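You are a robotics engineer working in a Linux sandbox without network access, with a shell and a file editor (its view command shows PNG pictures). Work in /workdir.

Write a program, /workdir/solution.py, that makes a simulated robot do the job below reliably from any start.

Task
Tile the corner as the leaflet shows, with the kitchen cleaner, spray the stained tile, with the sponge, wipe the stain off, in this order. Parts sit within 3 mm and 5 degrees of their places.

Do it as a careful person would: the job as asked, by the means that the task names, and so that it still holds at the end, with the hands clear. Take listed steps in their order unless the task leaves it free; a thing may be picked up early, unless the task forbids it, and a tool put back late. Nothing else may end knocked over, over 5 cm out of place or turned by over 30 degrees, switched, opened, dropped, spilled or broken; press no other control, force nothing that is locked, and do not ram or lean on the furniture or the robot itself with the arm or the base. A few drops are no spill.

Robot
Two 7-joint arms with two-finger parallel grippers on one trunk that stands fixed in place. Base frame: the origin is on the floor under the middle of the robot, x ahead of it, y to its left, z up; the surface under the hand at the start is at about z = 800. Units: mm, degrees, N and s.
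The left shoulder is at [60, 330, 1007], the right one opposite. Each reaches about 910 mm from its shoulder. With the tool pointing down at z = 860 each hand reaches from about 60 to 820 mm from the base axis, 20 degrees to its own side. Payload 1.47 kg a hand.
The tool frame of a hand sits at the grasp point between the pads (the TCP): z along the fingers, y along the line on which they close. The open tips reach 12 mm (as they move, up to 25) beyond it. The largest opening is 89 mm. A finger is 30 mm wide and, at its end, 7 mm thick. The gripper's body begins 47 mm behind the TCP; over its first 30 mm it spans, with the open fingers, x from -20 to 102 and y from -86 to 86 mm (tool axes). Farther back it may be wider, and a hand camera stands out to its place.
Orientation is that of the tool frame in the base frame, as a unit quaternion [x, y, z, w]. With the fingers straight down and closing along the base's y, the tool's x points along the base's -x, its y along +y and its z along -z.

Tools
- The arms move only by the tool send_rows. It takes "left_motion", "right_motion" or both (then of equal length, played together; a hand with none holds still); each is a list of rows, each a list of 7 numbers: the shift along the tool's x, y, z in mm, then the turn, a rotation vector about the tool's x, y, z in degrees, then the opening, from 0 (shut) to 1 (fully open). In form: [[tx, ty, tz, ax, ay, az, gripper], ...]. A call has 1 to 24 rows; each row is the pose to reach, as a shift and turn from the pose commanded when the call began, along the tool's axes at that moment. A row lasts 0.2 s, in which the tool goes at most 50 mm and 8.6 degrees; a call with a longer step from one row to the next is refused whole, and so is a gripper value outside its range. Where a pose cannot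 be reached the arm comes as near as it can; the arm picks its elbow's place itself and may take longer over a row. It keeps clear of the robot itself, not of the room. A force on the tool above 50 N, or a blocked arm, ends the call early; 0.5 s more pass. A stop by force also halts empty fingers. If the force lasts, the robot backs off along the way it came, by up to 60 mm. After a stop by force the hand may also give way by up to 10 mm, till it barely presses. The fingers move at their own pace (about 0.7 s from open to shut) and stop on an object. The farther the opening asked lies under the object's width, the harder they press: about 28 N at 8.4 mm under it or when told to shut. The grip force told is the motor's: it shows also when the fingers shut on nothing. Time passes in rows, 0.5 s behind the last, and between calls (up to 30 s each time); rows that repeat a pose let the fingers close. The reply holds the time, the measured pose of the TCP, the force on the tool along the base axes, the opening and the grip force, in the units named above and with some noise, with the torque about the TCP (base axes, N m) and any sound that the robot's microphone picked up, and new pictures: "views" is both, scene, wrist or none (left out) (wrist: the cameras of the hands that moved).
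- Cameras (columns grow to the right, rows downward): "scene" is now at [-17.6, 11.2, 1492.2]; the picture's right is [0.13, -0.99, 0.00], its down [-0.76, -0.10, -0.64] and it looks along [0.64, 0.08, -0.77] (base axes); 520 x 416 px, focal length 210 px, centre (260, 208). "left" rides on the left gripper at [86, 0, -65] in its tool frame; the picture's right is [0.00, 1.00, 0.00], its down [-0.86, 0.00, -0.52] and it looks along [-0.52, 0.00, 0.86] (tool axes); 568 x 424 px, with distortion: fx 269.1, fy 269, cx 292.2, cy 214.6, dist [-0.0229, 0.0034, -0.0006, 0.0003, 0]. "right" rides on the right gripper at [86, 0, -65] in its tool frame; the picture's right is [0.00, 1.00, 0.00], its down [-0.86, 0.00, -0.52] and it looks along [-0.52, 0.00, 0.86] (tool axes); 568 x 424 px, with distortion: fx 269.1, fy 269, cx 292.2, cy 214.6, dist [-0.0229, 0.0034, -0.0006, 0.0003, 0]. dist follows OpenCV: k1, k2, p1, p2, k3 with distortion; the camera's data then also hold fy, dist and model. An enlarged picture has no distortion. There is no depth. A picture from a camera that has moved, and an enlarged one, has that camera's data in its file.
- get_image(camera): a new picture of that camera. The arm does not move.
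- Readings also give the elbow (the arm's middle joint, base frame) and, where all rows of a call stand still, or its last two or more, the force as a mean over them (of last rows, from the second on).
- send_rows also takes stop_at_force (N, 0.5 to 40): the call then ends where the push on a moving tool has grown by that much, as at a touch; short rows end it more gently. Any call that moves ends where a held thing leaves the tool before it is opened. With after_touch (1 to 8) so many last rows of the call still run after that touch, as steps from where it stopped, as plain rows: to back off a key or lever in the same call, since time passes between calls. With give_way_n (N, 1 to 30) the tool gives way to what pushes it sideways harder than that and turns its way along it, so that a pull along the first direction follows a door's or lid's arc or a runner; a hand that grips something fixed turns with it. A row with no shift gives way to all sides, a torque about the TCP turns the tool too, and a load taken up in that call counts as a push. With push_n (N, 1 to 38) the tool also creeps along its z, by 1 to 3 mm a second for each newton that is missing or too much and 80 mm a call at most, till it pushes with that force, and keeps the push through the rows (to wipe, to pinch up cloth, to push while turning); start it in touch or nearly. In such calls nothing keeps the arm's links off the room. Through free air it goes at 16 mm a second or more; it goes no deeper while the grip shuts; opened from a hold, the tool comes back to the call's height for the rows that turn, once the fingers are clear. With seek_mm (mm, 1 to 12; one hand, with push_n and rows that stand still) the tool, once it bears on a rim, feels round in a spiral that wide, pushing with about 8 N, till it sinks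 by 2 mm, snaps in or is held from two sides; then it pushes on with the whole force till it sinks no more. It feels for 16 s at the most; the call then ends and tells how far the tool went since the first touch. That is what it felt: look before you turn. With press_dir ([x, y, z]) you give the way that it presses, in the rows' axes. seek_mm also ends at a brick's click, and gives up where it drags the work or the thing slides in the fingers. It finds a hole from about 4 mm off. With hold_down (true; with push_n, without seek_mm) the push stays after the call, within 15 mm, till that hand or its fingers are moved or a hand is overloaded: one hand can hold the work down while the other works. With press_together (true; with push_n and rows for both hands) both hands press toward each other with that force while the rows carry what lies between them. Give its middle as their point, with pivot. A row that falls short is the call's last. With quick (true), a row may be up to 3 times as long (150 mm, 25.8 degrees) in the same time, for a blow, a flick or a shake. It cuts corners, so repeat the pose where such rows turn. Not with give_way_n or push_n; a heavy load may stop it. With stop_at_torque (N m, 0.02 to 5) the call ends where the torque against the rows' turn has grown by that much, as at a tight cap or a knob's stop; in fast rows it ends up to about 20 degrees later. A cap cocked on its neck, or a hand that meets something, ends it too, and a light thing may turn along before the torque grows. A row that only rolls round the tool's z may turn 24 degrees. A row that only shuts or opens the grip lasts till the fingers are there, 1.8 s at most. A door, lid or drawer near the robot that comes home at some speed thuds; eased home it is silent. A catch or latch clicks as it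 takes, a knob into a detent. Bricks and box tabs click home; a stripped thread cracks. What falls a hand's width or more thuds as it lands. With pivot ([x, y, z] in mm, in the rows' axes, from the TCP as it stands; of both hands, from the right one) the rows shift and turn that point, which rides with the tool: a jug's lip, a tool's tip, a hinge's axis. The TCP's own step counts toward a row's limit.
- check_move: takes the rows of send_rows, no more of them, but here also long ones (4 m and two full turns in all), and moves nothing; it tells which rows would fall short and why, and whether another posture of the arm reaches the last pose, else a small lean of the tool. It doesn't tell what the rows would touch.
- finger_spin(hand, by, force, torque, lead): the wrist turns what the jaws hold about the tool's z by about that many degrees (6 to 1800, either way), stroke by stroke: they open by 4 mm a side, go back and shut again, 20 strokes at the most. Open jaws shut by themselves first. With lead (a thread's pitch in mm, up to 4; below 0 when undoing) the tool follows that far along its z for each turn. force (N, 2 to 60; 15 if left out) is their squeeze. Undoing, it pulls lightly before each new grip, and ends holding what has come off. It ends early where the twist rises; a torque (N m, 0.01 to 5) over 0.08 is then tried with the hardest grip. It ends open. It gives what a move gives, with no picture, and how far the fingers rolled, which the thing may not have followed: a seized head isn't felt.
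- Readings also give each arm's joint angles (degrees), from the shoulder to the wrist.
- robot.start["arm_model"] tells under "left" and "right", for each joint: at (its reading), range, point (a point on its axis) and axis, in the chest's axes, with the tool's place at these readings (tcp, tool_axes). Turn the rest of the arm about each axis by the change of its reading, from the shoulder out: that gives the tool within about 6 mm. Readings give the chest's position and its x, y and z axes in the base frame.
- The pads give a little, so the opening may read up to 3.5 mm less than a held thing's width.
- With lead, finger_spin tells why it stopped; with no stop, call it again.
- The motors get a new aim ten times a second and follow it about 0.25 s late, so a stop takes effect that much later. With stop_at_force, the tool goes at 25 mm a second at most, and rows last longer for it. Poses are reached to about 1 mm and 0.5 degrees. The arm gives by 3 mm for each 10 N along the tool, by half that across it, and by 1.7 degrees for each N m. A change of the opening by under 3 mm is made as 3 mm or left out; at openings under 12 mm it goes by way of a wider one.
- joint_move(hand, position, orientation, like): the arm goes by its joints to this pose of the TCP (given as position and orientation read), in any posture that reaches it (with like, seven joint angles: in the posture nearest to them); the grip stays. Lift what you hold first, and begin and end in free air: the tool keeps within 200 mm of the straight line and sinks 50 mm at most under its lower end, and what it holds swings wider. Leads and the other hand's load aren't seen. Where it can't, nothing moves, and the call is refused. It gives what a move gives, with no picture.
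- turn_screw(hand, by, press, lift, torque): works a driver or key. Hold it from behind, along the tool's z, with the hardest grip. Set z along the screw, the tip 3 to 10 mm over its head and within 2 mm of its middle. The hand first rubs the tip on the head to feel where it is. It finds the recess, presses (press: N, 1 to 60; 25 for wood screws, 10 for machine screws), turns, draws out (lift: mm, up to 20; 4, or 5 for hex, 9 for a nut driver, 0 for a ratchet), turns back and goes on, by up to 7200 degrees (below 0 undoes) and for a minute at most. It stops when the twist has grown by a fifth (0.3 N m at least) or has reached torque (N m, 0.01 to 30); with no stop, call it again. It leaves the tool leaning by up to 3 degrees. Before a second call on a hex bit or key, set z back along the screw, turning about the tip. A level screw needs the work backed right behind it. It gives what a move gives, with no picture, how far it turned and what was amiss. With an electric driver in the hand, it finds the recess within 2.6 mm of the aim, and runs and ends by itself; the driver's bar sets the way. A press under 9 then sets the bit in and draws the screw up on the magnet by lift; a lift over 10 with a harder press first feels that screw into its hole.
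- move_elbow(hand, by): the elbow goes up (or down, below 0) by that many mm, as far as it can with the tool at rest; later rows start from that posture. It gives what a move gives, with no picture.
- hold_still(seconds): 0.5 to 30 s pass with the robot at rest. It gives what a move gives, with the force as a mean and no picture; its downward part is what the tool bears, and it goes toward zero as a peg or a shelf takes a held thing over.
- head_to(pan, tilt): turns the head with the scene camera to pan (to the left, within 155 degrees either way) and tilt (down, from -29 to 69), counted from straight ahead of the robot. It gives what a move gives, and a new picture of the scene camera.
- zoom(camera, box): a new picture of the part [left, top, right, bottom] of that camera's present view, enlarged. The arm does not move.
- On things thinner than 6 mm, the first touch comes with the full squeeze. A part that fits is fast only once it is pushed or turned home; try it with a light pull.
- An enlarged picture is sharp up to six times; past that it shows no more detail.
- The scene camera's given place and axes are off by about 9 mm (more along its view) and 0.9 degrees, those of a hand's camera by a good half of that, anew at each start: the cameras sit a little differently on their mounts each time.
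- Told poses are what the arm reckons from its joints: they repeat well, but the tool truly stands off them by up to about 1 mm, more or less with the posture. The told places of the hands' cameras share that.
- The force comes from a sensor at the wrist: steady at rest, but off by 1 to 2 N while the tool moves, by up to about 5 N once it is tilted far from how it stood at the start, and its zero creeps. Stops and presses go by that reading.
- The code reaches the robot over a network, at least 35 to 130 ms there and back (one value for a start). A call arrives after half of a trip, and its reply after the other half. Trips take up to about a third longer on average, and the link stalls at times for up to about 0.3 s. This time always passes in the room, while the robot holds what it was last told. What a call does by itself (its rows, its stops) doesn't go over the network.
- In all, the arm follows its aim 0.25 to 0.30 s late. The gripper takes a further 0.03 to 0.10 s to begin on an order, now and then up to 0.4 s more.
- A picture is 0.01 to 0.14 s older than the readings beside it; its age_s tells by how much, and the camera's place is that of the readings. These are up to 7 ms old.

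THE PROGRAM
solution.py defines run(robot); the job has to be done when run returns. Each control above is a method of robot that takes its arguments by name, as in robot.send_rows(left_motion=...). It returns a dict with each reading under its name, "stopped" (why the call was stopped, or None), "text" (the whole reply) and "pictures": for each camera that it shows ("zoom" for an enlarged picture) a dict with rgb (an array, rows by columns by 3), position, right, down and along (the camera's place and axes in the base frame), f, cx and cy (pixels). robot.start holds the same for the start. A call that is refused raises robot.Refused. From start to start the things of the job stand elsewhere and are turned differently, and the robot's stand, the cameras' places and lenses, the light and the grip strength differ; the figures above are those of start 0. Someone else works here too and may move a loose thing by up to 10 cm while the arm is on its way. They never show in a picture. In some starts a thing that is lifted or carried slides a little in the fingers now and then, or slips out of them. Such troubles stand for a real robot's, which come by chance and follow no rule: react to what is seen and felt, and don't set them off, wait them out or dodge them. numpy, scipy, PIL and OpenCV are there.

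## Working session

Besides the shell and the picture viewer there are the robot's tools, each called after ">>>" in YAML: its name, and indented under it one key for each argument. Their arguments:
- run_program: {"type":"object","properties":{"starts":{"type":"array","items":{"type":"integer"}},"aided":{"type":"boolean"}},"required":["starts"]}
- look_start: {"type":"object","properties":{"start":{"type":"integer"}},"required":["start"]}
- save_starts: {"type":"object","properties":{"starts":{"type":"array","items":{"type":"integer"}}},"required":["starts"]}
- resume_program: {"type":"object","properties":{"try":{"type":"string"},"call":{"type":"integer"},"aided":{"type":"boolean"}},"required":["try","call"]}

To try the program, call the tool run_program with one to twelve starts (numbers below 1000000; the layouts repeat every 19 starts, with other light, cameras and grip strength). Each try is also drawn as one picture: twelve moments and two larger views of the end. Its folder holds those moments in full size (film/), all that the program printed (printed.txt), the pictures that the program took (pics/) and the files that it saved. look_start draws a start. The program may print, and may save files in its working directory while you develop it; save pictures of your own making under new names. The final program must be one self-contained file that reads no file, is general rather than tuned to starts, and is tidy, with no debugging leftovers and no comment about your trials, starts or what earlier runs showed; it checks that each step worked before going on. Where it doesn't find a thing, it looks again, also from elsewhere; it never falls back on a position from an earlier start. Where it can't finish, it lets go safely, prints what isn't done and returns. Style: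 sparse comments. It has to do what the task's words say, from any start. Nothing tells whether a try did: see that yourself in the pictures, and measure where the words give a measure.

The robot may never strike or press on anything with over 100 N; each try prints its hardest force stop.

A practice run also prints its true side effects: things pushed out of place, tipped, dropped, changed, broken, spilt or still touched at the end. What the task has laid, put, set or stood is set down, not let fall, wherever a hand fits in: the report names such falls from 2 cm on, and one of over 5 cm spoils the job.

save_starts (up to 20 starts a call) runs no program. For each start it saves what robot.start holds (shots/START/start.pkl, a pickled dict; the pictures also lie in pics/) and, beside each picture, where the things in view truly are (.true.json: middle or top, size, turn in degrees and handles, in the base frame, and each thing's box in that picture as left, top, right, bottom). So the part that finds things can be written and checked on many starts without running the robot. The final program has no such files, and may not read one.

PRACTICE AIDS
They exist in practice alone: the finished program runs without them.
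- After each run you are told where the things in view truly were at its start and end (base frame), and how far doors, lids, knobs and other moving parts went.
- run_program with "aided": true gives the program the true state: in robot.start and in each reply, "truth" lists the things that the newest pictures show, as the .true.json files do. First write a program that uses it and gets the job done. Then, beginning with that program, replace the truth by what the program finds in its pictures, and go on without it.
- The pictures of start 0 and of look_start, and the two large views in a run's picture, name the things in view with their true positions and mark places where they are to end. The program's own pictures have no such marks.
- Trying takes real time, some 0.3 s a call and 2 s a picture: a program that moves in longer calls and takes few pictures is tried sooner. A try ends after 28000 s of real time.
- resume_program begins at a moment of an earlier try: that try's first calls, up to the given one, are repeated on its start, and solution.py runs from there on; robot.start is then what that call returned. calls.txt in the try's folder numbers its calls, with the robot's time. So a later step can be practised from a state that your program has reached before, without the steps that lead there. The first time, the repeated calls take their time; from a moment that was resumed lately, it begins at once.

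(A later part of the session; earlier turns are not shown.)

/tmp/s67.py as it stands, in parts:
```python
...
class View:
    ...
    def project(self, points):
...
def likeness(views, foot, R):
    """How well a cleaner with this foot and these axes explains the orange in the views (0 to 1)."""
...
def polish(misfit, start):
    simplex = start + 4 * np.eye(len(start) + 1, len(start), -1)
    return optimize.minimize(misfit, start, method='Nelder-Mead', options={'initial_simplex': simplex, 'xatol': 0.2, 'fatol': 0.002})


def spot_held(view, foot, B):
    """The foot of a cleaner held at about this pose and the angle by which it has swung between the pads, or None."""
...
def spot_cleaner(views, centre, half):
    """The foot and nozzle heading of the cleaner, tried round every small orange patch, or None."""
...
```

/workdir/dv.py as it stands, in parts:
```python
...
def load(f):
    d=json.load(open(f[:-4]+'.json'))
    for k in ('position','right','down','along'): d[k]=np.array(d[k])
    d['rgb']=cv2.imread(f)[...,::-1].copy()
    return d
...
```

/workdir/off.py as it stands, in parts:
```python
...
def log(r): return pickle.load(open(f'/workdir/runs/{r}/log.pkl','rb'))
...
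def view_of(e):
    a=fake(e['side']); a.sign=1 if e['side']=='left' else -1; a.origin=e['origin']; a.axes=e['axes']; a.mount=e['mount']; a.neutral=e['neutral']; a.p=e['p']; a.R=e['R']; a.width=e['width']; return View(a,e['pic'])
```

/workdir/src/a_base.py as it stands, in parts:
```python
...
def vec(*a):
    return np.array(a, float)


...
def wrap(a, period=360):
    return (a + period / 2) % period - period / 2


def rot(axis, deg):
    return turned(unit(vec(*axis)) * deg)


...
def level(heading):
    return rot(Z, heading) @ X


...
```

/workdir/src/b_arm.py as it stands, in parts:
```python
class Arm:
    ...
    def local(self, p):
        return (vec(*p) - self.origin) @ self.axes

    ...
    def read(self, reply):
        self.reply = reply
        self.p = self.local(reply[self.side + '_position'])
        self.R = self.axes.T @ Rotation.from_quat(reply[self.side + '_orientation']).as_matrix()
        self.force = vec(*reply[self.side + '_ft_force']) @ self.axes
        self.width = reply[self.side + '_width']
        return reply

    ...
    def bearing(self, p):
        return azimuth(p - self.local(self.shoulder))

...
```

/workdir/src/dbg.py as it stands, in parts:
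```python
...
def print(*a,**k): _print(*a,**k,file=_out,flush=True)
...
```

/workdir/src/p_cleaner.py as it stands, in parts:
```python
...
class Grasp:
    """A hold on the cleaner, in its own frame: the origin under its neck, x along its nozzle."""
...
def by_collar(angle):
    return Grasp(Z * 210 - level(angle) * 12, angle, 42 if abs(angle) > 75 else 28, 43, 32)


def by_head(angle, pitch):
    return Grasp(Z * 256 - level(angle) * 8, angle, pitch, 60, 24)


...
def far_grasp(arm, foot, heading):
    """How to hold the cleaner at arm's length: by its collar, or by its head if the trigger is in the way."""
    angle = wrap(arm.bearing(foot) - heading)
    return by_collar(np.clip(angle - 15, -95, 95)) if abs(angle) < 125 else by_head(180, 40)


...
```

```bash
cd /workdir; cat src/dbg.py ex_all.py ex_drop.py off.py sm.sh sm2.sh sd.sh t_sp.py mont.py; nproc
```

```text
import pickle as _pk, time as _tm
np.set_printoptions(precision=1,suppress=True,linewidth=190)
LOG=[]; TRUTH=[[]]
_out=open('dbg.txt','w'); _print=print
def print(*a,**k): _print(*a,**k,file=_out,flush=True)
def _look(self):
    rep=self.robot.get_image(camera=self.side); TRUTH[0]=rep.get('truth') or []
    LOG.append(dict(side=self.side,pic=rep['pictures'][self.side],p=self.p,R=self.R,width=self.width,origin=self.origin,axes=self.axes,mount=self.mount,neutral=self.neutral,truth=rep.get('truth'),tag=TAG[-1],clock=self.reply['clock']))
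    return View(self,rep['pictures'][self.side])
Arm.look=_look
TAG=['']
def _fmt(r):
    if isinstance(r,(tuple,list)): return '('+' '.join(_fmt(x) for x in r)+')'
    if isinstance(r,np.ndarray): return str(r) if r.ndim==1 else 'R'
    if isinstance(r,(float,np.floating)): return f'{r:.2f}'
    return str(r) if isinstance(r,(int,bool,str,np.bool_,type(None))) else type(r).__name__
def _trace(name,owner=None,show=None):
    f=getattr(owner,name) if owner else globals().get(name)
    if f is None: return
    def g(*a,**k):
        TAG.append(name)
        try: r=f(*a,**k)
        except Exception as e:
            A=a[0]; print(' '*len(TAG)+name,'RAISED',repr(e),*([A.p,'q',np.round(A.reply[A.side+'_joint angles']).astype(int).tolist(),A.reply['clock']] if isinstance(A,Arm) else [])); raise
        finally: TAG.pop()
        print(' '*len(TAG)+name,show(r,*a,**k) if show else _fmt(r)); return r
    setattr(owner,name,g) if owner else globals().__setitem__(name,g)
def tr(A,name,near):
    ts=[t for t in A.robot.get_image(camera=A.side).get('truth') or [] if name in t['name']]
    if ts:
        t=min(ts,key=lambda t:np.linalg.norm(A.local(t['centre'])-near)); return f"TRUE {A.local(t['centre'])-near} {t.get('yaw')} {t.get('tilt')} {t.get('foot_top_z')}"
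def qs(A): return 'q'+str(np.round(A.reply[A.side+'_joint angles']).astype(int).tolist()).replace(' ','')+f" t{A.reply['clock']}"
_feel=Arm.feel
def _f(self,way,expected,*a,**k):
    s=self.aim; TAG.append('feel')
    try: r=_feel(self,way,expected,*a,**k)
    finally: TAG.pop()
    if TAG[-1]!='probe': print(' '*len(TAG)+f' feel {bool(r)} {(self.p-s)@way-expected:.1f}',end='')
    return r
Arm.feel=_f
_trace('probe',Arm,lambda r,A,p,*a,**k:f'{_fmt(r)} for {p}')
_trace('register',None,lambda r,A,*a:f'{r} {A.side} {A.origin} {azimuth(A.axes[:,0]):.2f} {A.mount} {qs(A)}')
_trace('spot_panel'); _trace('loose_tiles'); _trace('pick_tile',None,lambda r,A,*a:f'{A.p} w {A.width} {qs(A)}')
_trace('lay_tile',None,lambda r,A,*a:qs(A)); _trace('seat_tile'); _trace('tile_floor',None,lambda r,A,*a:f'{r.middle} ======')
for _n in 'spot_standing stain spot_sponge spot_cleaner seat_skirting sight_skirting'.split(): _trace(_n)
_trace('pick_skirting',None,lambda r,A,*a:f'{_fmt(r)} w {A.width} {qs(A)}'); _trace('stand_skirting',None,lambda r,A,s,*a:f'{s.foot} {qs(A)}')
_touch=Arm.touch
def _to(self,goal,*a,**k):
    r=_touch(self,goal,*a,**k)
    if TAG[-1] in ('stand_skirting','pick_tile','pick_skirting') and (r or TAG[-1]=='stand_skirting'): print(' '*len(TAG)+f' touch {bool(r)} {self.p-goal} F{self.force}')
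    return r
Arm.touch=_to
def prep(robot):
    if 'arm_model' not in robot.start:
        s=_pk.load(open('/workdir/shots/10/start.pkl','rb'))
        for k in ('arm_model','chest axes','chest position'): robot.start[k]=s[k]
VERB=[0]
_follow=Arm.follow
def _fo(self,way,*a,**k):
    r=_follow(self,way,*a,**k)
    if VERB[0]: print('      .',r,self.p,'F',self.force,'w',self.width,'M',self.reply[self.side+'_moment'])
    return r
Arm.follow=_fo
def revive(robot,side,folder,wound=None):
    """An arm in the frame that it had in that run."""
    prep(robot); A=Arm(robot,side)
    e=[e for e in _pk.load(open(f'/workdir/runs/{folder}/log.pkl','rb')) if e['side']==side and e['origin'].any()][-1]
    A.rebase(e['origin'],azimuth(e['axes'][:,0])); A.mount=e['mount']; A.neutral=e['neutral']
    return A
for _n in 'take_cleaner set_cleaner squeeze scrub wipe_stain'.split(): _trace(_n,None,lambda r,A,*a:f'{_fmt(r)} {A.p} w {A.width} {A.reply[A.side+"_finger_force"]} F {A.force} {qs(A)}')
_trace('sight_cleaner',None,lambda r,A,*a:f'{_fmt(r)} {qs(A)}'); _trace('sight_sponge')
_trace('spot_held',None,lambda r,v,f,B:r and f'{(r[0]+B@rot(Y,r[1])@TRIGGER-f-B@TRIGGER)@B} {r[1]:.1f}')
_trace('carry_cleaner',None,lambda r,A,g,s,t:f'angle {g.angle:.0f} {s.yaw:.0f}->{t[1]:.0f} ---')
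_read=Arm.read; QLOG=[]
def _rd(self,reply):
    r=_read(self,reply); QLOG.append((reply['clock'],self.side,reply[self.side+'_joint angles'],TAG[-1] if TAG else '')); return r
Arm.read=_rd

_grip=Arm.grip
def _gr(self,o):
    if o==14: print('     release F',self.force,'M',self.reply['right_moment'],self.p-self.aim)
    return _grip(self,o)
Arm.grip=_gr
_jm=Arm.swing
def _sw(self,*a):
    t=self.reply['clock']; n=len(QLOG); _jm(self,*a)
    print('      swing',self.side,len(QLOG)-n,round(self.reply['clock']-t,1),qs(self))
Arm.swing=_sw

def _ss(r,A,size,near,*a):
    T=[t for t in TRUTH[0] if ('white' if size==WHITE else 'grey') in t['name']]
    ref=near if r is None else r[0]
    t=min(T,key=lambda t:np.linalg.norm(A.local(t['centre'])-ref),default=None)
    ts=t and f"TRUE {A.local(t['centre'])} y{t['yaw']} t{t['tilt']}"
    if r is None: return f'None near {near} {ts}'
    F=r[1]; return f"{r[0]-F[:,2]*5} y{azimuth(F[:,0]):.0f} r{np.degrees(np.arctan2(F[2,1],F[2,2])):.0f} p{np.degrees(np.arcsin(F[2,0])):.0f} {ts} #{len(LOG)}"
_trace('sight_stray',None,_ss); _trace('stray_holds',None,lambda r,*a:len(r))
_trace('put_back',None,lambda r,A,*a:qs(A)); _trace('slide_tile',None,lambda r,A,P,by:f'{A.p} by {by}'); _trace('recover_tile',None,lambda r,*a:f'{r[0] and r[0].middle} {len(r[1])}')
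_run=run
for _n in 'tile_walls clean_tile find_work tile_floors spray_stain'.split(): _trace(_n,None,lambda r,A,*a,_n=_n:('TILED ' if _n=='tile_walls' else '')+qs(A))
def run(robot):
  try: _run(robot)
  except Exception as e:
    import traceback; print(traceback.format_exc()); _print('FAILED',repr(e))
  finally:
    _pk.dump(LOG,open('log.pkl','wb')); _pk.dump(QLOG,open('q.pkl','wb'))
_rng=np.random.default_rng(); DROPS=[0]; PER=2
_lay=lay_tile
def lay_tile(arm,cell,hold):
    if DROPS[0]>=PER: DROPS[0]=0; return _lay(arm,cell,hold)
    DROPS[0]+=1
    send=arm.robot.send_rows; left=[int(_rng.integers(3,30))]; n=[0]
    class Rb:
        def __getattr__(s,k): return getattr(robot0,k)
        def send_rows(s,**k):
            key=arm.side+'_motion'; rows=k[key]; n[0]+=1
            if left[0]>len(rows) and n[0]<3: left[0]-=len(rows); return send(**k)
            i=min(left[0],len(rows))-1
            k[key]=rows[:i]+[r[:6]+[(cell.size[1]+8)/89] for r in rows[i:i+2]]
            arm.read(send(**k)); arm.resync(); arm.held=None; arm.opening=cell.size[1]+8
            print('   DROP',arm.p,f'{heading_of(arm.R):.0f}',cell.middle); raise Slipped('test')
    robot0=arm.robot; arm.robot=Rb()
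    try: _lay(arm,cell,hold)
    finally: arm.robot=robot0
def run(robot):
  try:
    right,left=Arm(robot,'right'),Arm(robot,'left'); find_work(right,left); tile_floors(right,left)
  except Exception as e:
    import traceback; print(traceback.format_exc())
  finally: _pk.dump(LOG,open('log.pkl','wb'))
import pickle,time,types,sys,glob
src=''.join(open(f'/workdir/src/{f}').read() for f in sorted(__import__('os').listdir('/workdir/src')) if f[1]=='_' and f[0]<'m')
exec(src)
np.set_printoptions(precision=2,suppress=True,linewidth=170)
def fake(side):
    a=Arm.__new__(Arm); a.side=side; a.origin=np.zeros(3); a.axes=np.eye(3); a.mount=np.zeros(6); a.neutral=np.zeros(3); return a
def mkview(a,l):
    a.p=a.local(l['p']); a.R=a.axes.T@l['R']; a.width=l['width']; return View(a,l['pic'])
RUNS=['029_start10','028_start16','029_start0','029_start2']
def log(r): return pickle.load(open(f'/workdir/runs/{r}/log.pkl','rb'))
def tr(L,name): return [t for l in L if l.get('truth') for t in l['truth'] if t['name']==name]
def calibrated(r,side,L=None):
    L=L or log(r); a=fake(side)
    V=[mkview(a,l) for l in L if l['side']==side and l['tag']=='calib']
    s,o,y=spot_panel(V[:1],835); o,y,q=fit_panel(a,V[:1],o,y,(8,4)); o,y,q=fit_panel(a,V,o,y,(12,8,4,2,1.5))
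    a.origin=o; a.axes=rot(Z,y)
    v=mkview(a,[l for l in L if l['side']==side and l['tag']=='calib'][0])
    a.neutral=np.nanmedian(v.sample(grid(np.zeros(3),0,(50,160),4)),(0,1))
    return a
def glob_(a,p): return a.origin+a.axes@p
def view_of(e):
    a=fake(e['side']); a.sign=1 if e['side']=='left' else -1; a.origin=e['origin']; a.axes=e['axes']; a.mount=e['mount']; a.neutral=e['neutral']; a.p=e['p']; a.R=e['R']; a.width=e['width']; return View(a,e['pic'])
#!/bin/bash
# compact view of a debug log
grep -v "probe [89]\.[0-9]* for\|^   *loose_tiles\|spot_\|probe -[5-7]\.\|probe 83[45]\.\|seat_tile True\|sight_skirting\|seat_skirting True" $1/dbg.txt | sed 's/  */ /g' | cut -c1-${2:-150}
#!/bin/bash
# the later steps only, and anything odd before
for r in "$@"; do echo == $r; awk '/TILED/{f=1} f||/RAISED|Traceback/' $r/dbg.txt | grep -v "spot_cl\|spot_sp" | sed 's/  */ /g;s/ None//' | cut -c1-170; done
#!/bin/bash
for r in "$@"; do echo == $r; grep "DROP\|sight_stray\|put_back\|slide_tile\|seat_tile F\|RAISED\|=====\|Error\|pick_tile None\|stray_holds 0" $r/dbg.txt | grep -v "Slipped('test\|sight_stray None.*t0$" | sed 's/  */ /g;s/ *feel [A-Za-z]* / f/g;s/sight_stray/S/;s/q \?\[.*//' | cut -c1-135; done
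from off import *
for f in sorted(glob.glob('runs/0[3-6]*/log.pkl')):
    try: L=pickle.load(open(f,'rb'))
    except Exception: continue
    for e in L:
        if e.get('tag')=='sight_sponge' and 'origin' in e:
            v=view_of(e); t=[t for t in e['truth'] if t['name']=='sponge']
            if not t: continue
            c=v.arm.local(t[0]['centre'])+Z*16
            col=(v.sample(grid(c,0,(18,18),2))-v.arm.neutral).reshape(-1,3)
            ring=(v.sample(np.array([[c+level(a)*68 for a in range(0,360,10)]]))-v.arm.neutral)[0]
            r=spot_sponge(v,c*(1,1,0)-Z*3,(190,190))
            print(f[5:-8],e['clock'],np.nanmedian(col,0),np.nanstd(col,0),'ring',np.nanmedian(ring,0),r and (r[0]-c,round(r[1])))
import sys,cv2,numpy as np,glob
# usage: mont.py out cols scale flip files...
out,cols,sc,flip=sys.argv[1],int(sys.argv[2]),float(sys.argv[3]),int(sys.argv[4])
ims=[]
for f in sys.argv[5:]:
    im=cv2.imread(f)
    if flip and 'scene' not in f and 'film' not in f: im=im[::-1,::-1].copy()
    g=min(2.0,max(1,200/np.percentile(im,97)))
    im=np.clip(im*g,0,255).astype('uint8')
    c=np.zeros((430,570,3),'uint8'); s=min(570/im.shape[1],430/im.shape[0],1)
    if s<1: im=cv2.resize(im,None,fx=s,fy=s,interpolation=cv2.INTER_AREA)
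    c[:im.shape[0],:im.shape[1]]=im[:430,:570]
    c=cv2.resize(c,None,fx=sc,fy=sc,interpolation=cv2.INTER_CUBIC if sc>1 else cv2.INTER_AREA)
    cv2.putText(c,f.split('/')[-1][:-4],(4,14),0,0.5,(0,255,255),1)
    ims.append(c)
while len(ims)%cols: ims.append(ims[0]*0)
cv2.imwrite(out,np.vstack([np.hstack(ims[i:i+cols]) for i in range(0,len(ims),cols)]))
2
```

View /workdir/start0/pics/000_scene.png

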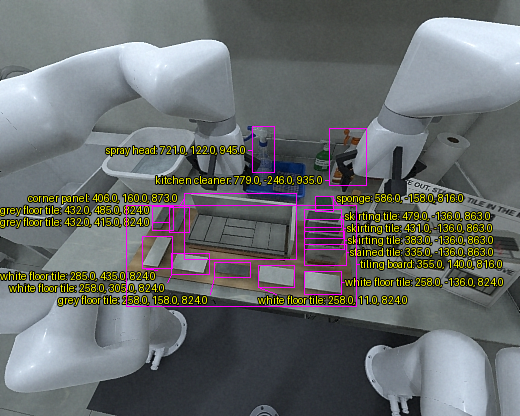

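```bash
cd /workdir; cat > t_fl.py <<'E'
from off import *
L=log('073_start168')
E=[(i,e) for i,e in enumerate(L) if e['tag']=='sight_cleaner']
print(len(E))
ims=[]
for k in range(0,min(len(E),8),2):
    V=[view_of(e) for _,e in E[k:k+2]]
    t=[t for t in E[k][1]['truth'] if 'kitchen' in t['name']]
    a=V[0].arm
    print(E[k][0],t and (a.local(t[0]['centre']),t[0]['yaw'],t[0].get('tilt')))
    c=np.array([300,-311,-35.])
    r=spot_cleaner(V,c,(150,170)); print(r, r and likeness(V,r[0],rot(Z,r[1])))
    if t:
        f=a.local(t[0]['centre']); f[2]=-35
        fit=polish(lambda s:-likeness(V,s[:3],rot(Z,s[3])),np.r_[f,t[0]['yaw']]); print(' true-start',fit.x,fit.fun)
    ims+= [e['pic']['rgb'][::-1,::-1,::-1] if 0 else e['pic']['rgb'][:,:,::-1] for _,e in E[k:k+2]]
cv2.imwrite('v/a.png',np.vstack([np.hstack(ims[i:i+2]) for i in (0,2)]))
E
python3 t_fl.py; grep -n "cleaner" runs/073_start168/dbg.txt | head -20
```

```text
16
32 (array([ 356.93, -320.15,  100.07]), 120.0, 0)
(array([ 357.43, -318.47,  -36.27]), np.float64(-60.120143942131676)) 0.9398754655645764
 true-start [ 358.24 -318.11  -38.05  128.24] -0.5486612762516169
34 (array([ 356.93, -320.15,  100.07]), 120.0, 0)
(array([ 357.12, -318.25,  -35.42]), np.float64(-60.523780199858265)) 0.9597465703654904
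 true-start [ 357.05 -318.35  -34.6   126.05] -0.5125448394517799
36 (array([ 356.93, -320.15,  100.07]), 119.0, 0)
(array([ 356.97, -317.89,  -35.72]), np.float64(-60.73306709312044)) 0.9612160567353045
 true-start [ 356.3  -318.43  -33.29  125.66] -0.5106489940143206
38 (array([ 356.93, -320.15,  100.07]), 120.0, 0)
(array([ 356.79, -318.03,  -35.52]), np.float64(-60.12844356824456)) 0.9612281143479264
 true-start [ 356.31 -318.62  -33.74  125.91] -0.506379498778526
123:    spot_cleaner ([ 357.5 -318.4  -36.3] -60.06)
124:    spot_cleaner ([ 357.1 -318.2  -35.4] -60.52)
125:   sight_cleaner ([ 357.1 -318.2  -35. ] -60.52) q[34,17,-18,85,-21,46,44] t797.0
127:     take_cleaner RAISED Slipped('the cleaner could not be taken') [ 297.3 -311.4  201.5] q [28, 29, -25, 92, -70, 5, 86] 804.6
128:    carry_cleaner RAISED Slipped('the cleaner could not be taken') [ 297.3 -311.4  201.5] q [28, 29, -25, 92, -70, 5, 86] 804.6
129:    spot_cleaner ([ 357.  -317.7  -35.5] -60.92)
130:   sight_cleaner ([ 357.  -317.7  -35. ] -60.92) q[38,18,-24,85,-19,46,42] t815.7
132:     take_cleaner RAISED Slipped('the cleaner could not be taken') [ 300.  -311.2  199.1] q [29, 30, -27, 91, -70, 4, 87] 824.2
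133:    carry_cleaner RAISED Slipped('the cleaner could not be taken') [ 300.  -311.2  199.1] q [29, 30, -27, 91, -70, 4, 87] 824.2
134:    spot_cleaner ([ 356.7 -318.1  -35.5] -60.38)
135:   sight_cleaner ([ 356.7 -318.1  -35. ] -60.38) q[38,18,-23,83,-19,47,42] t834.5
137:    take_cleaner None [ 344.2 -317.4  187.7] w 32.8 27.8 F [ 1.1 -0.1 -9.3] q[19,38,-17,80,-61,6,75] t847.2
138:    set_cleaner None [ -28.1 -184.7  355.4] w 42.4 0.0 F [ 0.3  0.1 -0.7] q[-14,-12,30,99,33,79,-66] t868.9
139:   carry_cleaner angle 54 -60->25 ---
140:    spot_cleaner None
141:    spot_cleaner None
142:    spot_cleaner None
143:    spot_cleaner None
144:    sight_cleaner RAISED Trouble('the kitchen cleaner was not found standing') [-320.5 -151.8  429.4] q [-12, -74, 26, 116, 41, 92, -7] 892.0
145:   spray_stain RAISED Trouble('the kitchen cleaner was not found standing') [-320.5 -151.8  429.4] q [-12, -74, 26, 116, 41, 92, -7] 892.0
```

View /workdir/v/a.png

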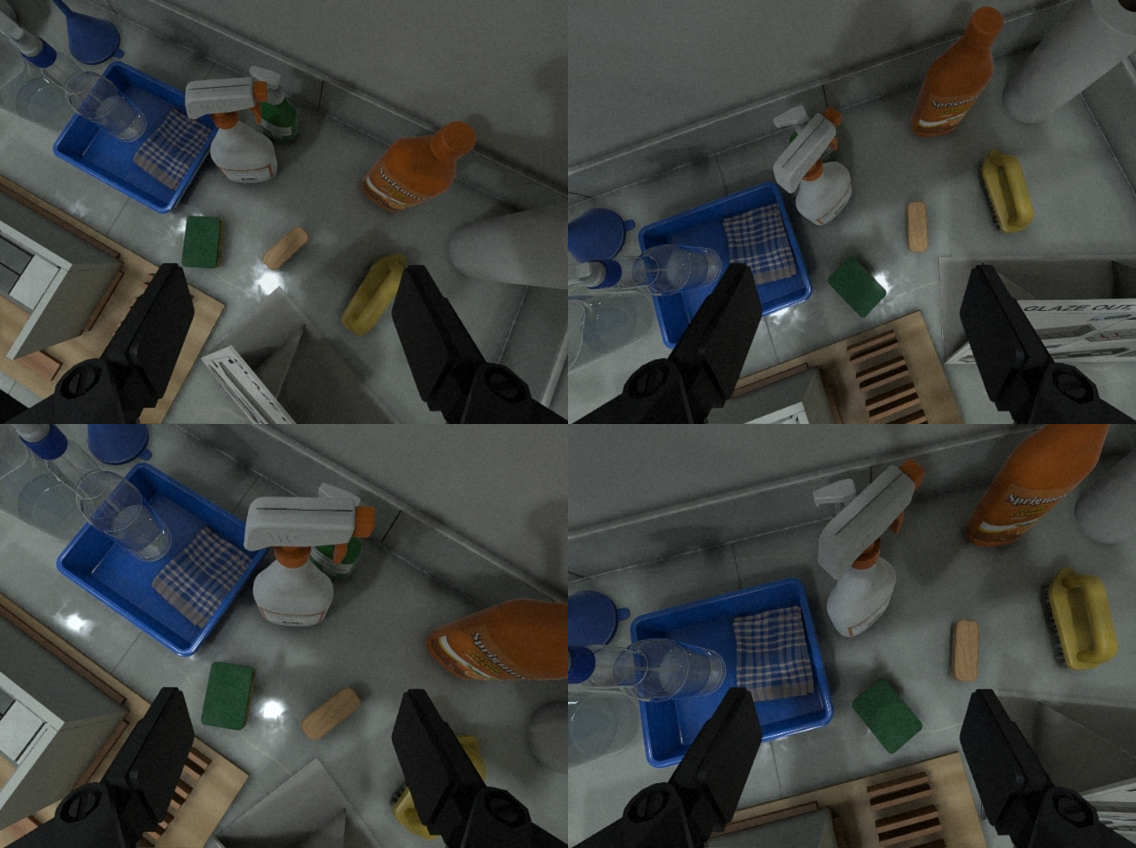

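```bash
cd /workdir; r=runs/073_start168; ls $r $r/film; awk '$2+0>795 || 1' $r/calls.txt | tail -75 | cut -c1-170 | head -52; cat $r/printed.txt | tail -5; sed -n 120,146p $r/dbg.txt | cut -c1-200 | grep swing
```

```text
runs/073_start168:
calls.txt
dbg.txt
film
film.png
log.pkl
pics
printed.txt
q.pkl
solution.py

runs/073_start168/film:
00_0s.png
01_34s.png
02_71s.png
03_105s.png
04_149s.png
05_214s.png
06_296s.png
07_407s.png
08_563s.png
09_661s.png
10_777s.png
11_898s.png
392 749.0 s send_rows
393 753.1 s send_rows
394 755.0 s send_rows
395 757.0 s send_rows
396 759.7 s send_rows
397 762.9 s send_rows
398 764.0 s send_rows
399 765.6 s send_rows
400 767.6 s send_rows
401 773.1 s send_rows
402 775.1 s send_rows
403 776.8 s send_rows
404 779.4 s send_rows
405 780.9 s send_rows
406 782.5 s send_rows
407 784.1 s send_rows
408 787.0 s send_rows
409 787.0 s get_image
410 790.0 s send_rows
411 790.1 s get_image
412 794.2 s send_rows
413 794.3 s get_image
414 797.0 s send_rows
415 797.1 s get_image
416 800.6 s joint_move
417 802.7 s send_rows
418 804.6 s send_rows
419 805.4 s send_rows
420 808.3 s send_rows
421 810.5 s send_rows
422 812.7 s send_rows
423 812.8 s get_image
424 815.7 s send_rows
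425 815.8 s get_image
426 819.8 s joint_move
427 822.2 s send_rows
428 824.2 s send_rows
429 825.1 s send_rows
430 827.9 s send_rows
431 830.0 s send_rows
432 832.2 s send_rows
433 832.3 s get_image
434 834.5 s send_rows
435 834.6 s get_image
436 838.5 s joint_move
437 840.7 s send_rows
438 844.6 s send_rows
439 846.1 s send_rows
440 847.2 s send_rows
441 852.6 s send_rows
442 855.8 s send_rows
443 857.1 s send_rows
      swing right 1 3.6 q[16,22,-2,71,-11,60,24] t800.6
      swing right 1 4.1 q[16,22,-2,70,-10,60,23] t819.8
      swing right 1 4.0 q[16,22,-2,70,-11,60,24] t838.5
```

```bash
cd /workdir; r=runs/073_start168; sed -n '443,470p' $r/calls.txt; python3 - <<'E'
import pickle,numpy as np
Q=pickle.load(open('/workdir/runs/073_start168/q.pkl','rb'))
for c,s,q,t in Q:
    if 797<c<875 and s=='right': print(c,np.round(q).astype(int).tolist(),t)
E
python3 mont.py v/a.png 3 0.8 0 $(ls $r/pics/*right.png | tail -8 | head -4) $r/film/11*
```

```text
443 857.1 s send_rows
444 861.7 s send_rows
445 863.2 s send_rows
446 864.0 s send_rows
447 864.9 s send_rows
448 866.9 s send_rows
449 868.9 s send_rows
450 870.5 s send_rows
451 870.6 s get_image
452 872.8 s send_rows
453 873.1 s get_image
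454 876.9 s send_rows
455 877.1 s get_image
456 879.1 s send_rows
457 879.3 s get_image
458 883.1 s send_rows
459 883.2 s get_image
460 885.2 s send_rows
461 885.3 s get_image
462 889.7 s send_rows
463 889.8 s get_image
464 892.0 s send_rows
465 892.1 s get_image
466 897.5 s send_rows
800.6 [16, 22, -2, 71, -11, 60, 24] take_cleaner
802.7 [30, 25, -26, 95, -73, 6, 88] take_cleaner
804.6 [28, 29, -25, 92, -70, 5, 86] take_cleaner
805.4 [28, 29, -25, 92, -70, 5, 86] spray_stain
808.3 [35, 14, -27, 105, -77, 10, 90] spray_stain
810.5 [30, 13, -16, 79, -8, 60, 23] spray_stain
812.7 [6, 17, -9, 84, 33, 49, -50] sight_cleaner
815.7 [38, 18, -24, 85, -19, 46, 42] sight_cleaner
819.8 [16, 22, -2, 70, -10, 60, 23] take_cleaner
822.2 [32, 26, -28, 95, -74, 5, 90] take_cleaner
824.2 [29, 30, -27, 91, -70, 4, 87] take_cleaner
825.1 [29, 30, -27, 91, -70, 4, 87] spray_stain
827.9 [36, 16, -29, 104, -76, 9, 90] spray_stain
830.0 [30, 14, -16, 78, -7, 61, 23] spray_stain
832.2 [6, 17, -8, 84, 32, 49, -49] sight_cleaner
834.5 [38, 18, -23, 83, -19, 47, 42] sight_cleaner
838.5 [16, 22, -2, 70, -11, 60, 24] take_cleaner
840.7 [31, 25, -27, 95, -74, 5, 90] take_cleaner
844.6 [21, 39, -20, 80, -64, 4, 80] take_cleaner
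846.1 [21, 39, -20, 80, -64, 4, 80] take_cleaner
847.2 [19, 38, -17, 80, -61, 6, 75] take_cleaner
852.6 [-14, -8, 36, 113, 66, 28, -72] carry_cleaner
855.8 [-6, -7, 33, 120, 77, 49, -98] carry_cleaner
857.1 [-6, -6, 33, 122, 79, 47, -102] set_cleaner
861.7 [-5, -3, 34, 124, 82, 45, -108] set_cleaner
863.2 [-5, -3, 34, 124, 82, 45, -108] set_cleaner
864.0 [-5, -3, 34, 124, 82, 45, -108] set_cleaner
864.9 [-5, -3, 34, 124, 82, 45, -108] set_cleaner
866.9 [-9, -14, 26, 128, 78, 58, -104] set_cleaner
868.9 [-14, -12, 30, 99, 33, 79, -66] set_cleaner
870.5 [-14, -31, 27, 120, 49, 67, -65] sight_cleaner
872.8 [-26, -61, 50, 120, 44, 64, -1] sight_cleaner
```

View /workdir/v/a.png

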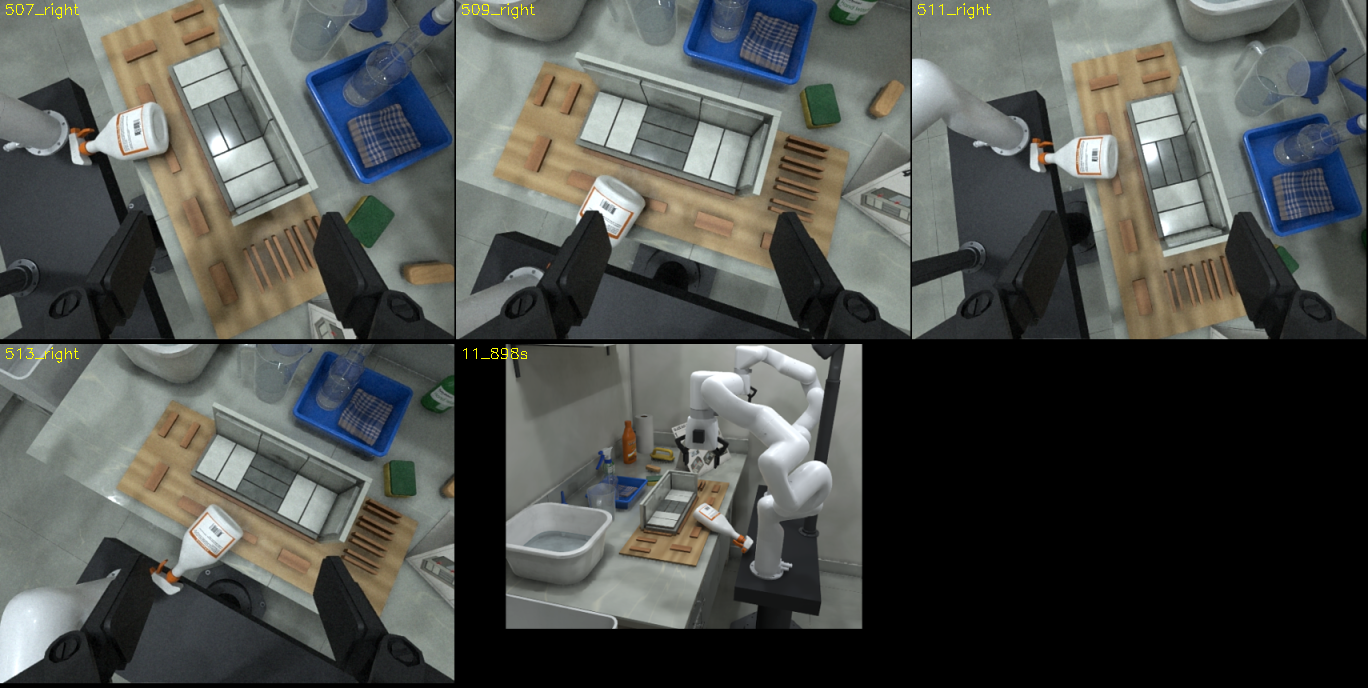

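```bash
cd /workdir; grep -H "carry_cleaner" runs/0[4-7]*/dbg.txt | sed 's/runs.//;s/.dbg.txt: *carry_cleaner//;s/ ---//' | awk '{k=$1; $1=""; a[k]=a[k]" |"$0} END{for(k in a) print k a[k]}' | sort | sed 's/angle //g' | cut -c1-170; python3 - <<'E'
from off import *
import json
# strongest side views of the cleaner
for f in sorted(glob.glob('runs/07[0-3]*/log.pkl')):
    L=pickle.load(open(f,'rb'))
    print(f,[ (i,e['tag']) for i,e in enumerate(L) if e['side']=='left' and e['tag'] in('spray_stain','spray')][:2])
E
```

```text
041_start57/dbg.txt: | [('run', 1198), ('spray_stain', 1054), ('turn_cleaner', 1000), ('carry_cleaner', 984), ('take_cleaner', 970), ('_to', 1168), ('touch', 190), ('go',
041_start58/dbg.txt: | [('run', 1198), ('spray_stain', 1053), ('carry_cleaner', 990), ('follow', 151)]
041_start59/dbg.txt: | [('run', 1198), ('spray_stain', 1054), ('turn_cleaner', 1000), ('carry_cleaner', 984), ('take_cleaner', 968), ('follow', 155)]
043_start76 | -92 102->114 | 8 114->30 | 4 30->123 | -92 123->102
043_start77 | RAISED Trouble('the right arm could not reach its goal') [ 402.7 -416.1 231.6] q [-32, 27, 29, 94, -35, 8, 23] 801.7
043_start77/dbg.txt: | [('run', 1250), ('spray_stain', 1096), ('bring_cleaner', 1040), ('carry_cleaner', 1000), ('take_cleaner', 979), ('go', 159), ('follow', 155)]
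043_start78 | 91 -89->30 | 91 31->-89
052_start115 | 180 177->-46 | 0 -45->30
052_start118 | 180 143->-45 | 0 -45->30
052_start122 | -95 106->109 | 0 110->30
059_start115 | 180 177->-46 | 0 -46->25
059_start119 | 180 161->-42 | 0 -41->25
059_start126 | -95 105->113
059_start128 | 180 -177->-45 | 0 -45->25
059_start129 | 180 -167->-46 | 0 -46->25
059_start132 | -95 98->109 | 0 111->25
059_start133 | -95 102->117 | 0 118->25 | 0 26->125 | -95 125->102
064_start115 | 180 177->-46 | 0 -46->25
064_start116 | 77 -90->25
064_start119 | 180 162->-42 | 0 -41->25
064_start133 | -95 102->117 | 0 117->25
064_start145 | -95 104->113 | 0 113->25
073_start152 | -95 102->117 | 0 118->25 | 0 26->119 | -95 119->102
073_start153 | 180 177->-46 | 0 -46->25 | 0 25->-48 | 180 -48->177
073_start156 | 180 143->-45 | 0 -45->25 | 0 24->-47 | 180 -46->143
073_start165 | -95 101->113 | 0 114->25 | 0 25->115 | -95 114->101
073_start168 | RAISED Slipped('the cleaner could not be taken') [ 297.3 -311.4 201.5] q [28, 29, -25, 92, -70, 5, 86] 804.6 | RAISED Slipped('the cleaner could not be tak
073_start169 | 78 -94->25 | 78 16->-94
runs/073_start152/log.pkl [(40, 'spray_stain')]
runs/073_start153/log.pkl [(40, 'spray_stain')]
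runs/073_start154/log.pkl []
runs/073_start156/log.pkl [(41, 'spray_stain')]
runs/073_start160/log.pkl []
runs/073_start165/log.pkl [(40, 'spray_stain')]
runs/073_start168/log.pkl []
runs/073_start169/log.pkl [(38, 'spray_stain')]
```

```bash
cd /workdir; cat > t_hd.py <<'E'
from off import *
ims=[]
for r,i in (('073_start152',40),('073_start169',38)):
    L=log(r); e=L[i]; v=view_of(e)
    ro=[x for x in L if x['side']=='right'][-1]['origin']
    B = rot(Z, np.degrees(np.arcsin((ro[1] - 75) / 350))) @ rot(Y, 50)
    tipped=vec(60.2,0,38)-B@vec(58+190,0,259)
    foot,sw=spot_held(v,tipped,B); R=B@rot(Y,sw)
    a,b=np.meshgrid(np.arange(-70,70,.25),np.arange(290,160,-.25))
    P=foot+a[...,None]*R[:,0]+b[...,None]*R[:,2]+12*R[:,1]
    uv=v.project(P).astype('f4'); im=cv2.remap(e['pic']['rgb'],uv,None,cv2.INTER_CUBIC)[:,:,::-1].copy()
    for x in range(-60,70,20): cv2.line(im,((x+70)*4,0),((x+70)*4,520),(0,255,255),1); cv2.putText(im,str(x),((x+70)*4,12),0,.4,(0,255,255))
    for z in range(170,290,20): cv2.line(im,(0,(290-z)*4),(560,(290-z)*4),(0,255,255),1); cv2.putText(im,str(z),(0,(290-z)*4),0,.4,(0,255,255))
    ims.append(im)
cv2.imwrite('v/a.png',np.hstack(ims))
E
python3 t_hd.py; python3 - <<'E'
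import json,glob
for s in range(19):
    f=glob.glob(f'/workdir/shots/{s}/pics/*scene.true.json')
    if not f: print(s,'none'); continue
    T=json.load(open(f[0])); T=T if isinstance(T,list) else T.get('things',T)
    d={t['name']:t for t in T}
    p=d['corner panel']['centre']
    print(s,p[:2],[(k,[round(d[k]['centre'][i]-p[i]+(5.8,-5.7)[i]) for i in (0,1)],d[k].get('yaw')) for k in ('kitchen cleaner','sponge') if k in d])
E
```

```text
0 [406.0, 160.0] [('kitchen cleaner', [379, -412], -78.0), ('sponge', [186, -324], None)]
1 [406.0, 10.0] [('kitchen cleaner', [410, -417], -3.0), ('sponge', [220, -343], None)]
2 [506.0, 60.0] [('kitchen cleaner', [386, -369], 90.0), ('sponge', [257, -345], None)]
3 [506.0, 60.0] [('kitchen cleaner', [370, -388], 87.0), ('sponge', [214, -324], None)]
4 [406.0, 110.0] [('kitchen cleaner', [438, -437], -37.0), ('sponge', [261, -316], None)]
5 [406.0, 160.0] [('kitchen cleaner', [403, -444], -18.0), ('sponge', [275, -314], None)]
6 [406.0, 60.0] [('kitchen cleaner', [387, -454], 149.0), ('sponge', [258, -363], None)]
7 [406.0, 60.0] [('kitchen cleaner', [388, -347], -86.0), ('sponge', [272, -324], None)]
8 [456.0, 10.0] [('kitchen cleaner', [388, -436], -74.0), ('sponge', [275, -349], None)]
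9 [456.0, 110.0] [('kitchen cleaner', [354, -406], 96.0), ('sponge', [225, -325], None)]
10 [406.0, 10.0] [('kitchen cleaner', [441, -448], 151.0), ('sponge', [255, -332], None)]
11 [406.0, 10.0] [('kitchen cleaner', [421, -441], -46.0), ('sponge', [230, -326], None)]
12 [406.0, 10.0] [('kitchen cleaner', [378, -443], -76.0), ('sponge', [217, -323], None)]
13 [406.0, -40.0] [('kitchen cleaner', [368, -352], -78.0), ('sponge', [223, -321], None)]
14 [406.0, 110.0] [('kitchen cleaner', [419, -463], 4.0), ('sponge', [328, -343], None)]
15 [406.0, 60.0] [('kitchen cleaner', [385, -464], 14.0), ('sponge', [257, -335], None)]
16 [506.0, 110.0] [('kitchen cleaner', [358, -321], 120.0), ('sponge', [187, -313], None)]
17 [456.0, -40.0] [('kitchen cleaner', [351, -315], 86.0), ('sponge', [170, -312], None)]
18 [456.0, -40.0] [('kitchen cleaner', [369, -382], -82.0), ('sponge', [214, -337], None)]
```

View /workdir/v/a.png

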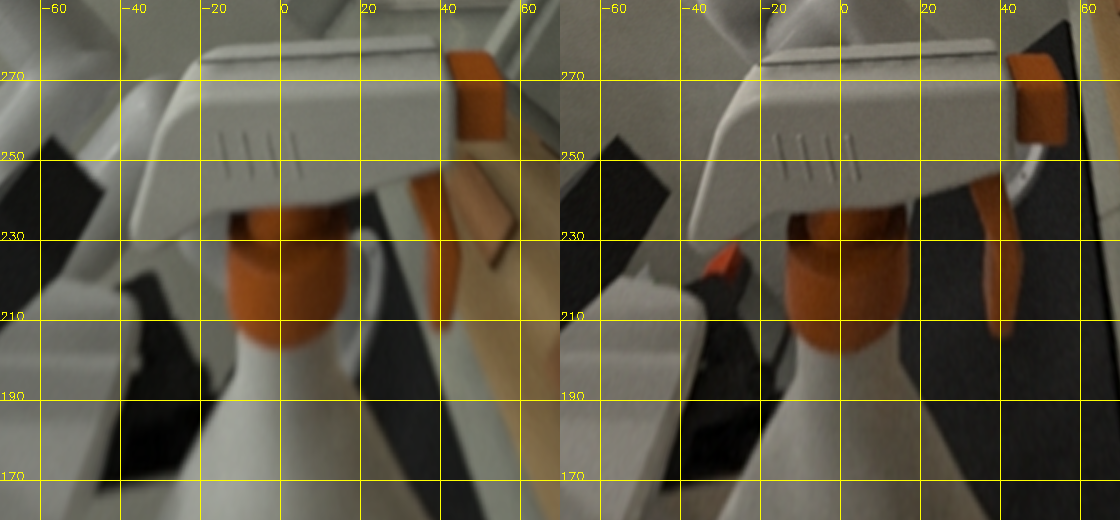

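```bash
cd /workdir; python3 - <<'E'
import re
f='src/p_cleaner.py'; s=open(f).read()
s=s.replace("""    return Grasp(Z * 210 - level(angle) * 12, angle, 42 if abs(angle) > 75 else 28, 43, 32)""","""    return Grasp(Z * 210 - level(angle) * 12, angle, 42, 43, 32)""")
s=s.replace('''    """How to hold the cleaner at arm's length: by its collar, or by its head if the trigger is in the way."""
    angle = wrap(arm.bearing(foot) - heading)
    return by_collar(np.clip(angle - 15, -95, 95)) if abs(angle) < 125 else by_head(180, 40)''','''    """How to hold the cleaner at arm's length: by its collar from the side, where the head is out of the way, else by its head."""
    angle = wrap(arm.bearing(foot) - heading)
    if 45 < abs(angle) < 125:
        return by_collar(np.sign(angle) * np.clip(abs(angle - 15), 85, 95))
    return by_head(180 * (abs(angle) > 90), 40)''')
open(f,'w').write(s)
E
for r in runs/0[4-7]*/; do [ -f $r/dbg.txt ] || continue; n=$(grep -c "pick_tile" $r/dbg.txt); d=$(grep "lay_tile RAISED\|stand_skirting RAISED\|scrub RAISED\|carry_cleaner RAISED Slip" $r/dbg.txt | grep -v "'test" | sed 's/  */ /g;s/Slipped(.the//;s/hand lost what it held.)//;s/ q .*\]//;s/RAISED//' | tr '\n' ';'); [ $n -gt 0 ] && echo "${r:5} $n $d" | cut -c1-220; done
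```

```text
041_start57/ 7 
041_start58/ 7 
041_start59/ 7 
043_start76/ 7 
043_start77/ 7 
043_start78/ 7 
043_start88/ 7 
045_start103/ 7  stand_skirting  Trouble('the right arm could not reach its goal') [ 52.3 -114.2 116. ] 701.5;
045_start107/ 7  stand_skirting  Trouble('a skirting tile would not go into its slot') [ 50.1 10.3 136.3] 588.0;
045_start95/ 7  stand_skirting   right  [ -66.1 -302. 124.2] 573.7;
045_start96/ 7 
052_start114/ 8  lay_tile   left  [-33.5 175.7 70. ] 333.8;
052_start115/ 7 
052_start118/ 7 
052_start122/ 7 
059_start115/ 8  lay_tile   right  [-147.9 -301.9 70.2] 96.1;
059_start116/ 7 
059_start119/ 7 
059_start126/ 7  stand_skirting   right  [ -65.2 -301.9 123.3] 530.4;
059_start128/ 8  lay_tile   right  [-141.8 -31.2 68.3] 489.1;
059_start129/ 7 
059_start132/ 7 
059_start133/ 7 
064_start115/ 8  lay_tile   left  [ 6.2 249.8 63.6] 503.3; stand_skirting   right  [ -16.6 -301.5 123.7] 701.6;
064_start116/ 7 
064_start119/ 7 
064_start126/ 5  lay_tile   left  [ 0. 87.3 49.3] 228.8;
064_start128/ 7 
064_start132/ 6  lay_tile   right  [-148.4 -302.1 59.7] 95.4; lay_tile   left  [-49.3 165.1 69.9] 246.6;
064_start133/ 7 
064_start145/ 7 
073_start152/ 7 
073_start153/ 7 
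073_start154/ 5  lay_tile   left  [ 0.1 87.2 71.1] 316.4;
073_start156/ 7  stand_skirting   right  [ -16.5 -307.9 125. ] 698.4;
073_start160/ 1 
073_start165/ 7 
073_start168/ 7  carry_cleaner   cleaner could not be taken') [ 297.3 -311.4 201.5] 804.6; carry_cleaner   cleaner could not be taken') [ 300. -311.2 199.1] 824.2;
073_start169/ 7 
075_start0/ 2 
075_start13/ 15 
075_start2/ 11  lay_tile   left  [-115.9 269.2 57.2] 826.5;
075_start8/ 7 
```

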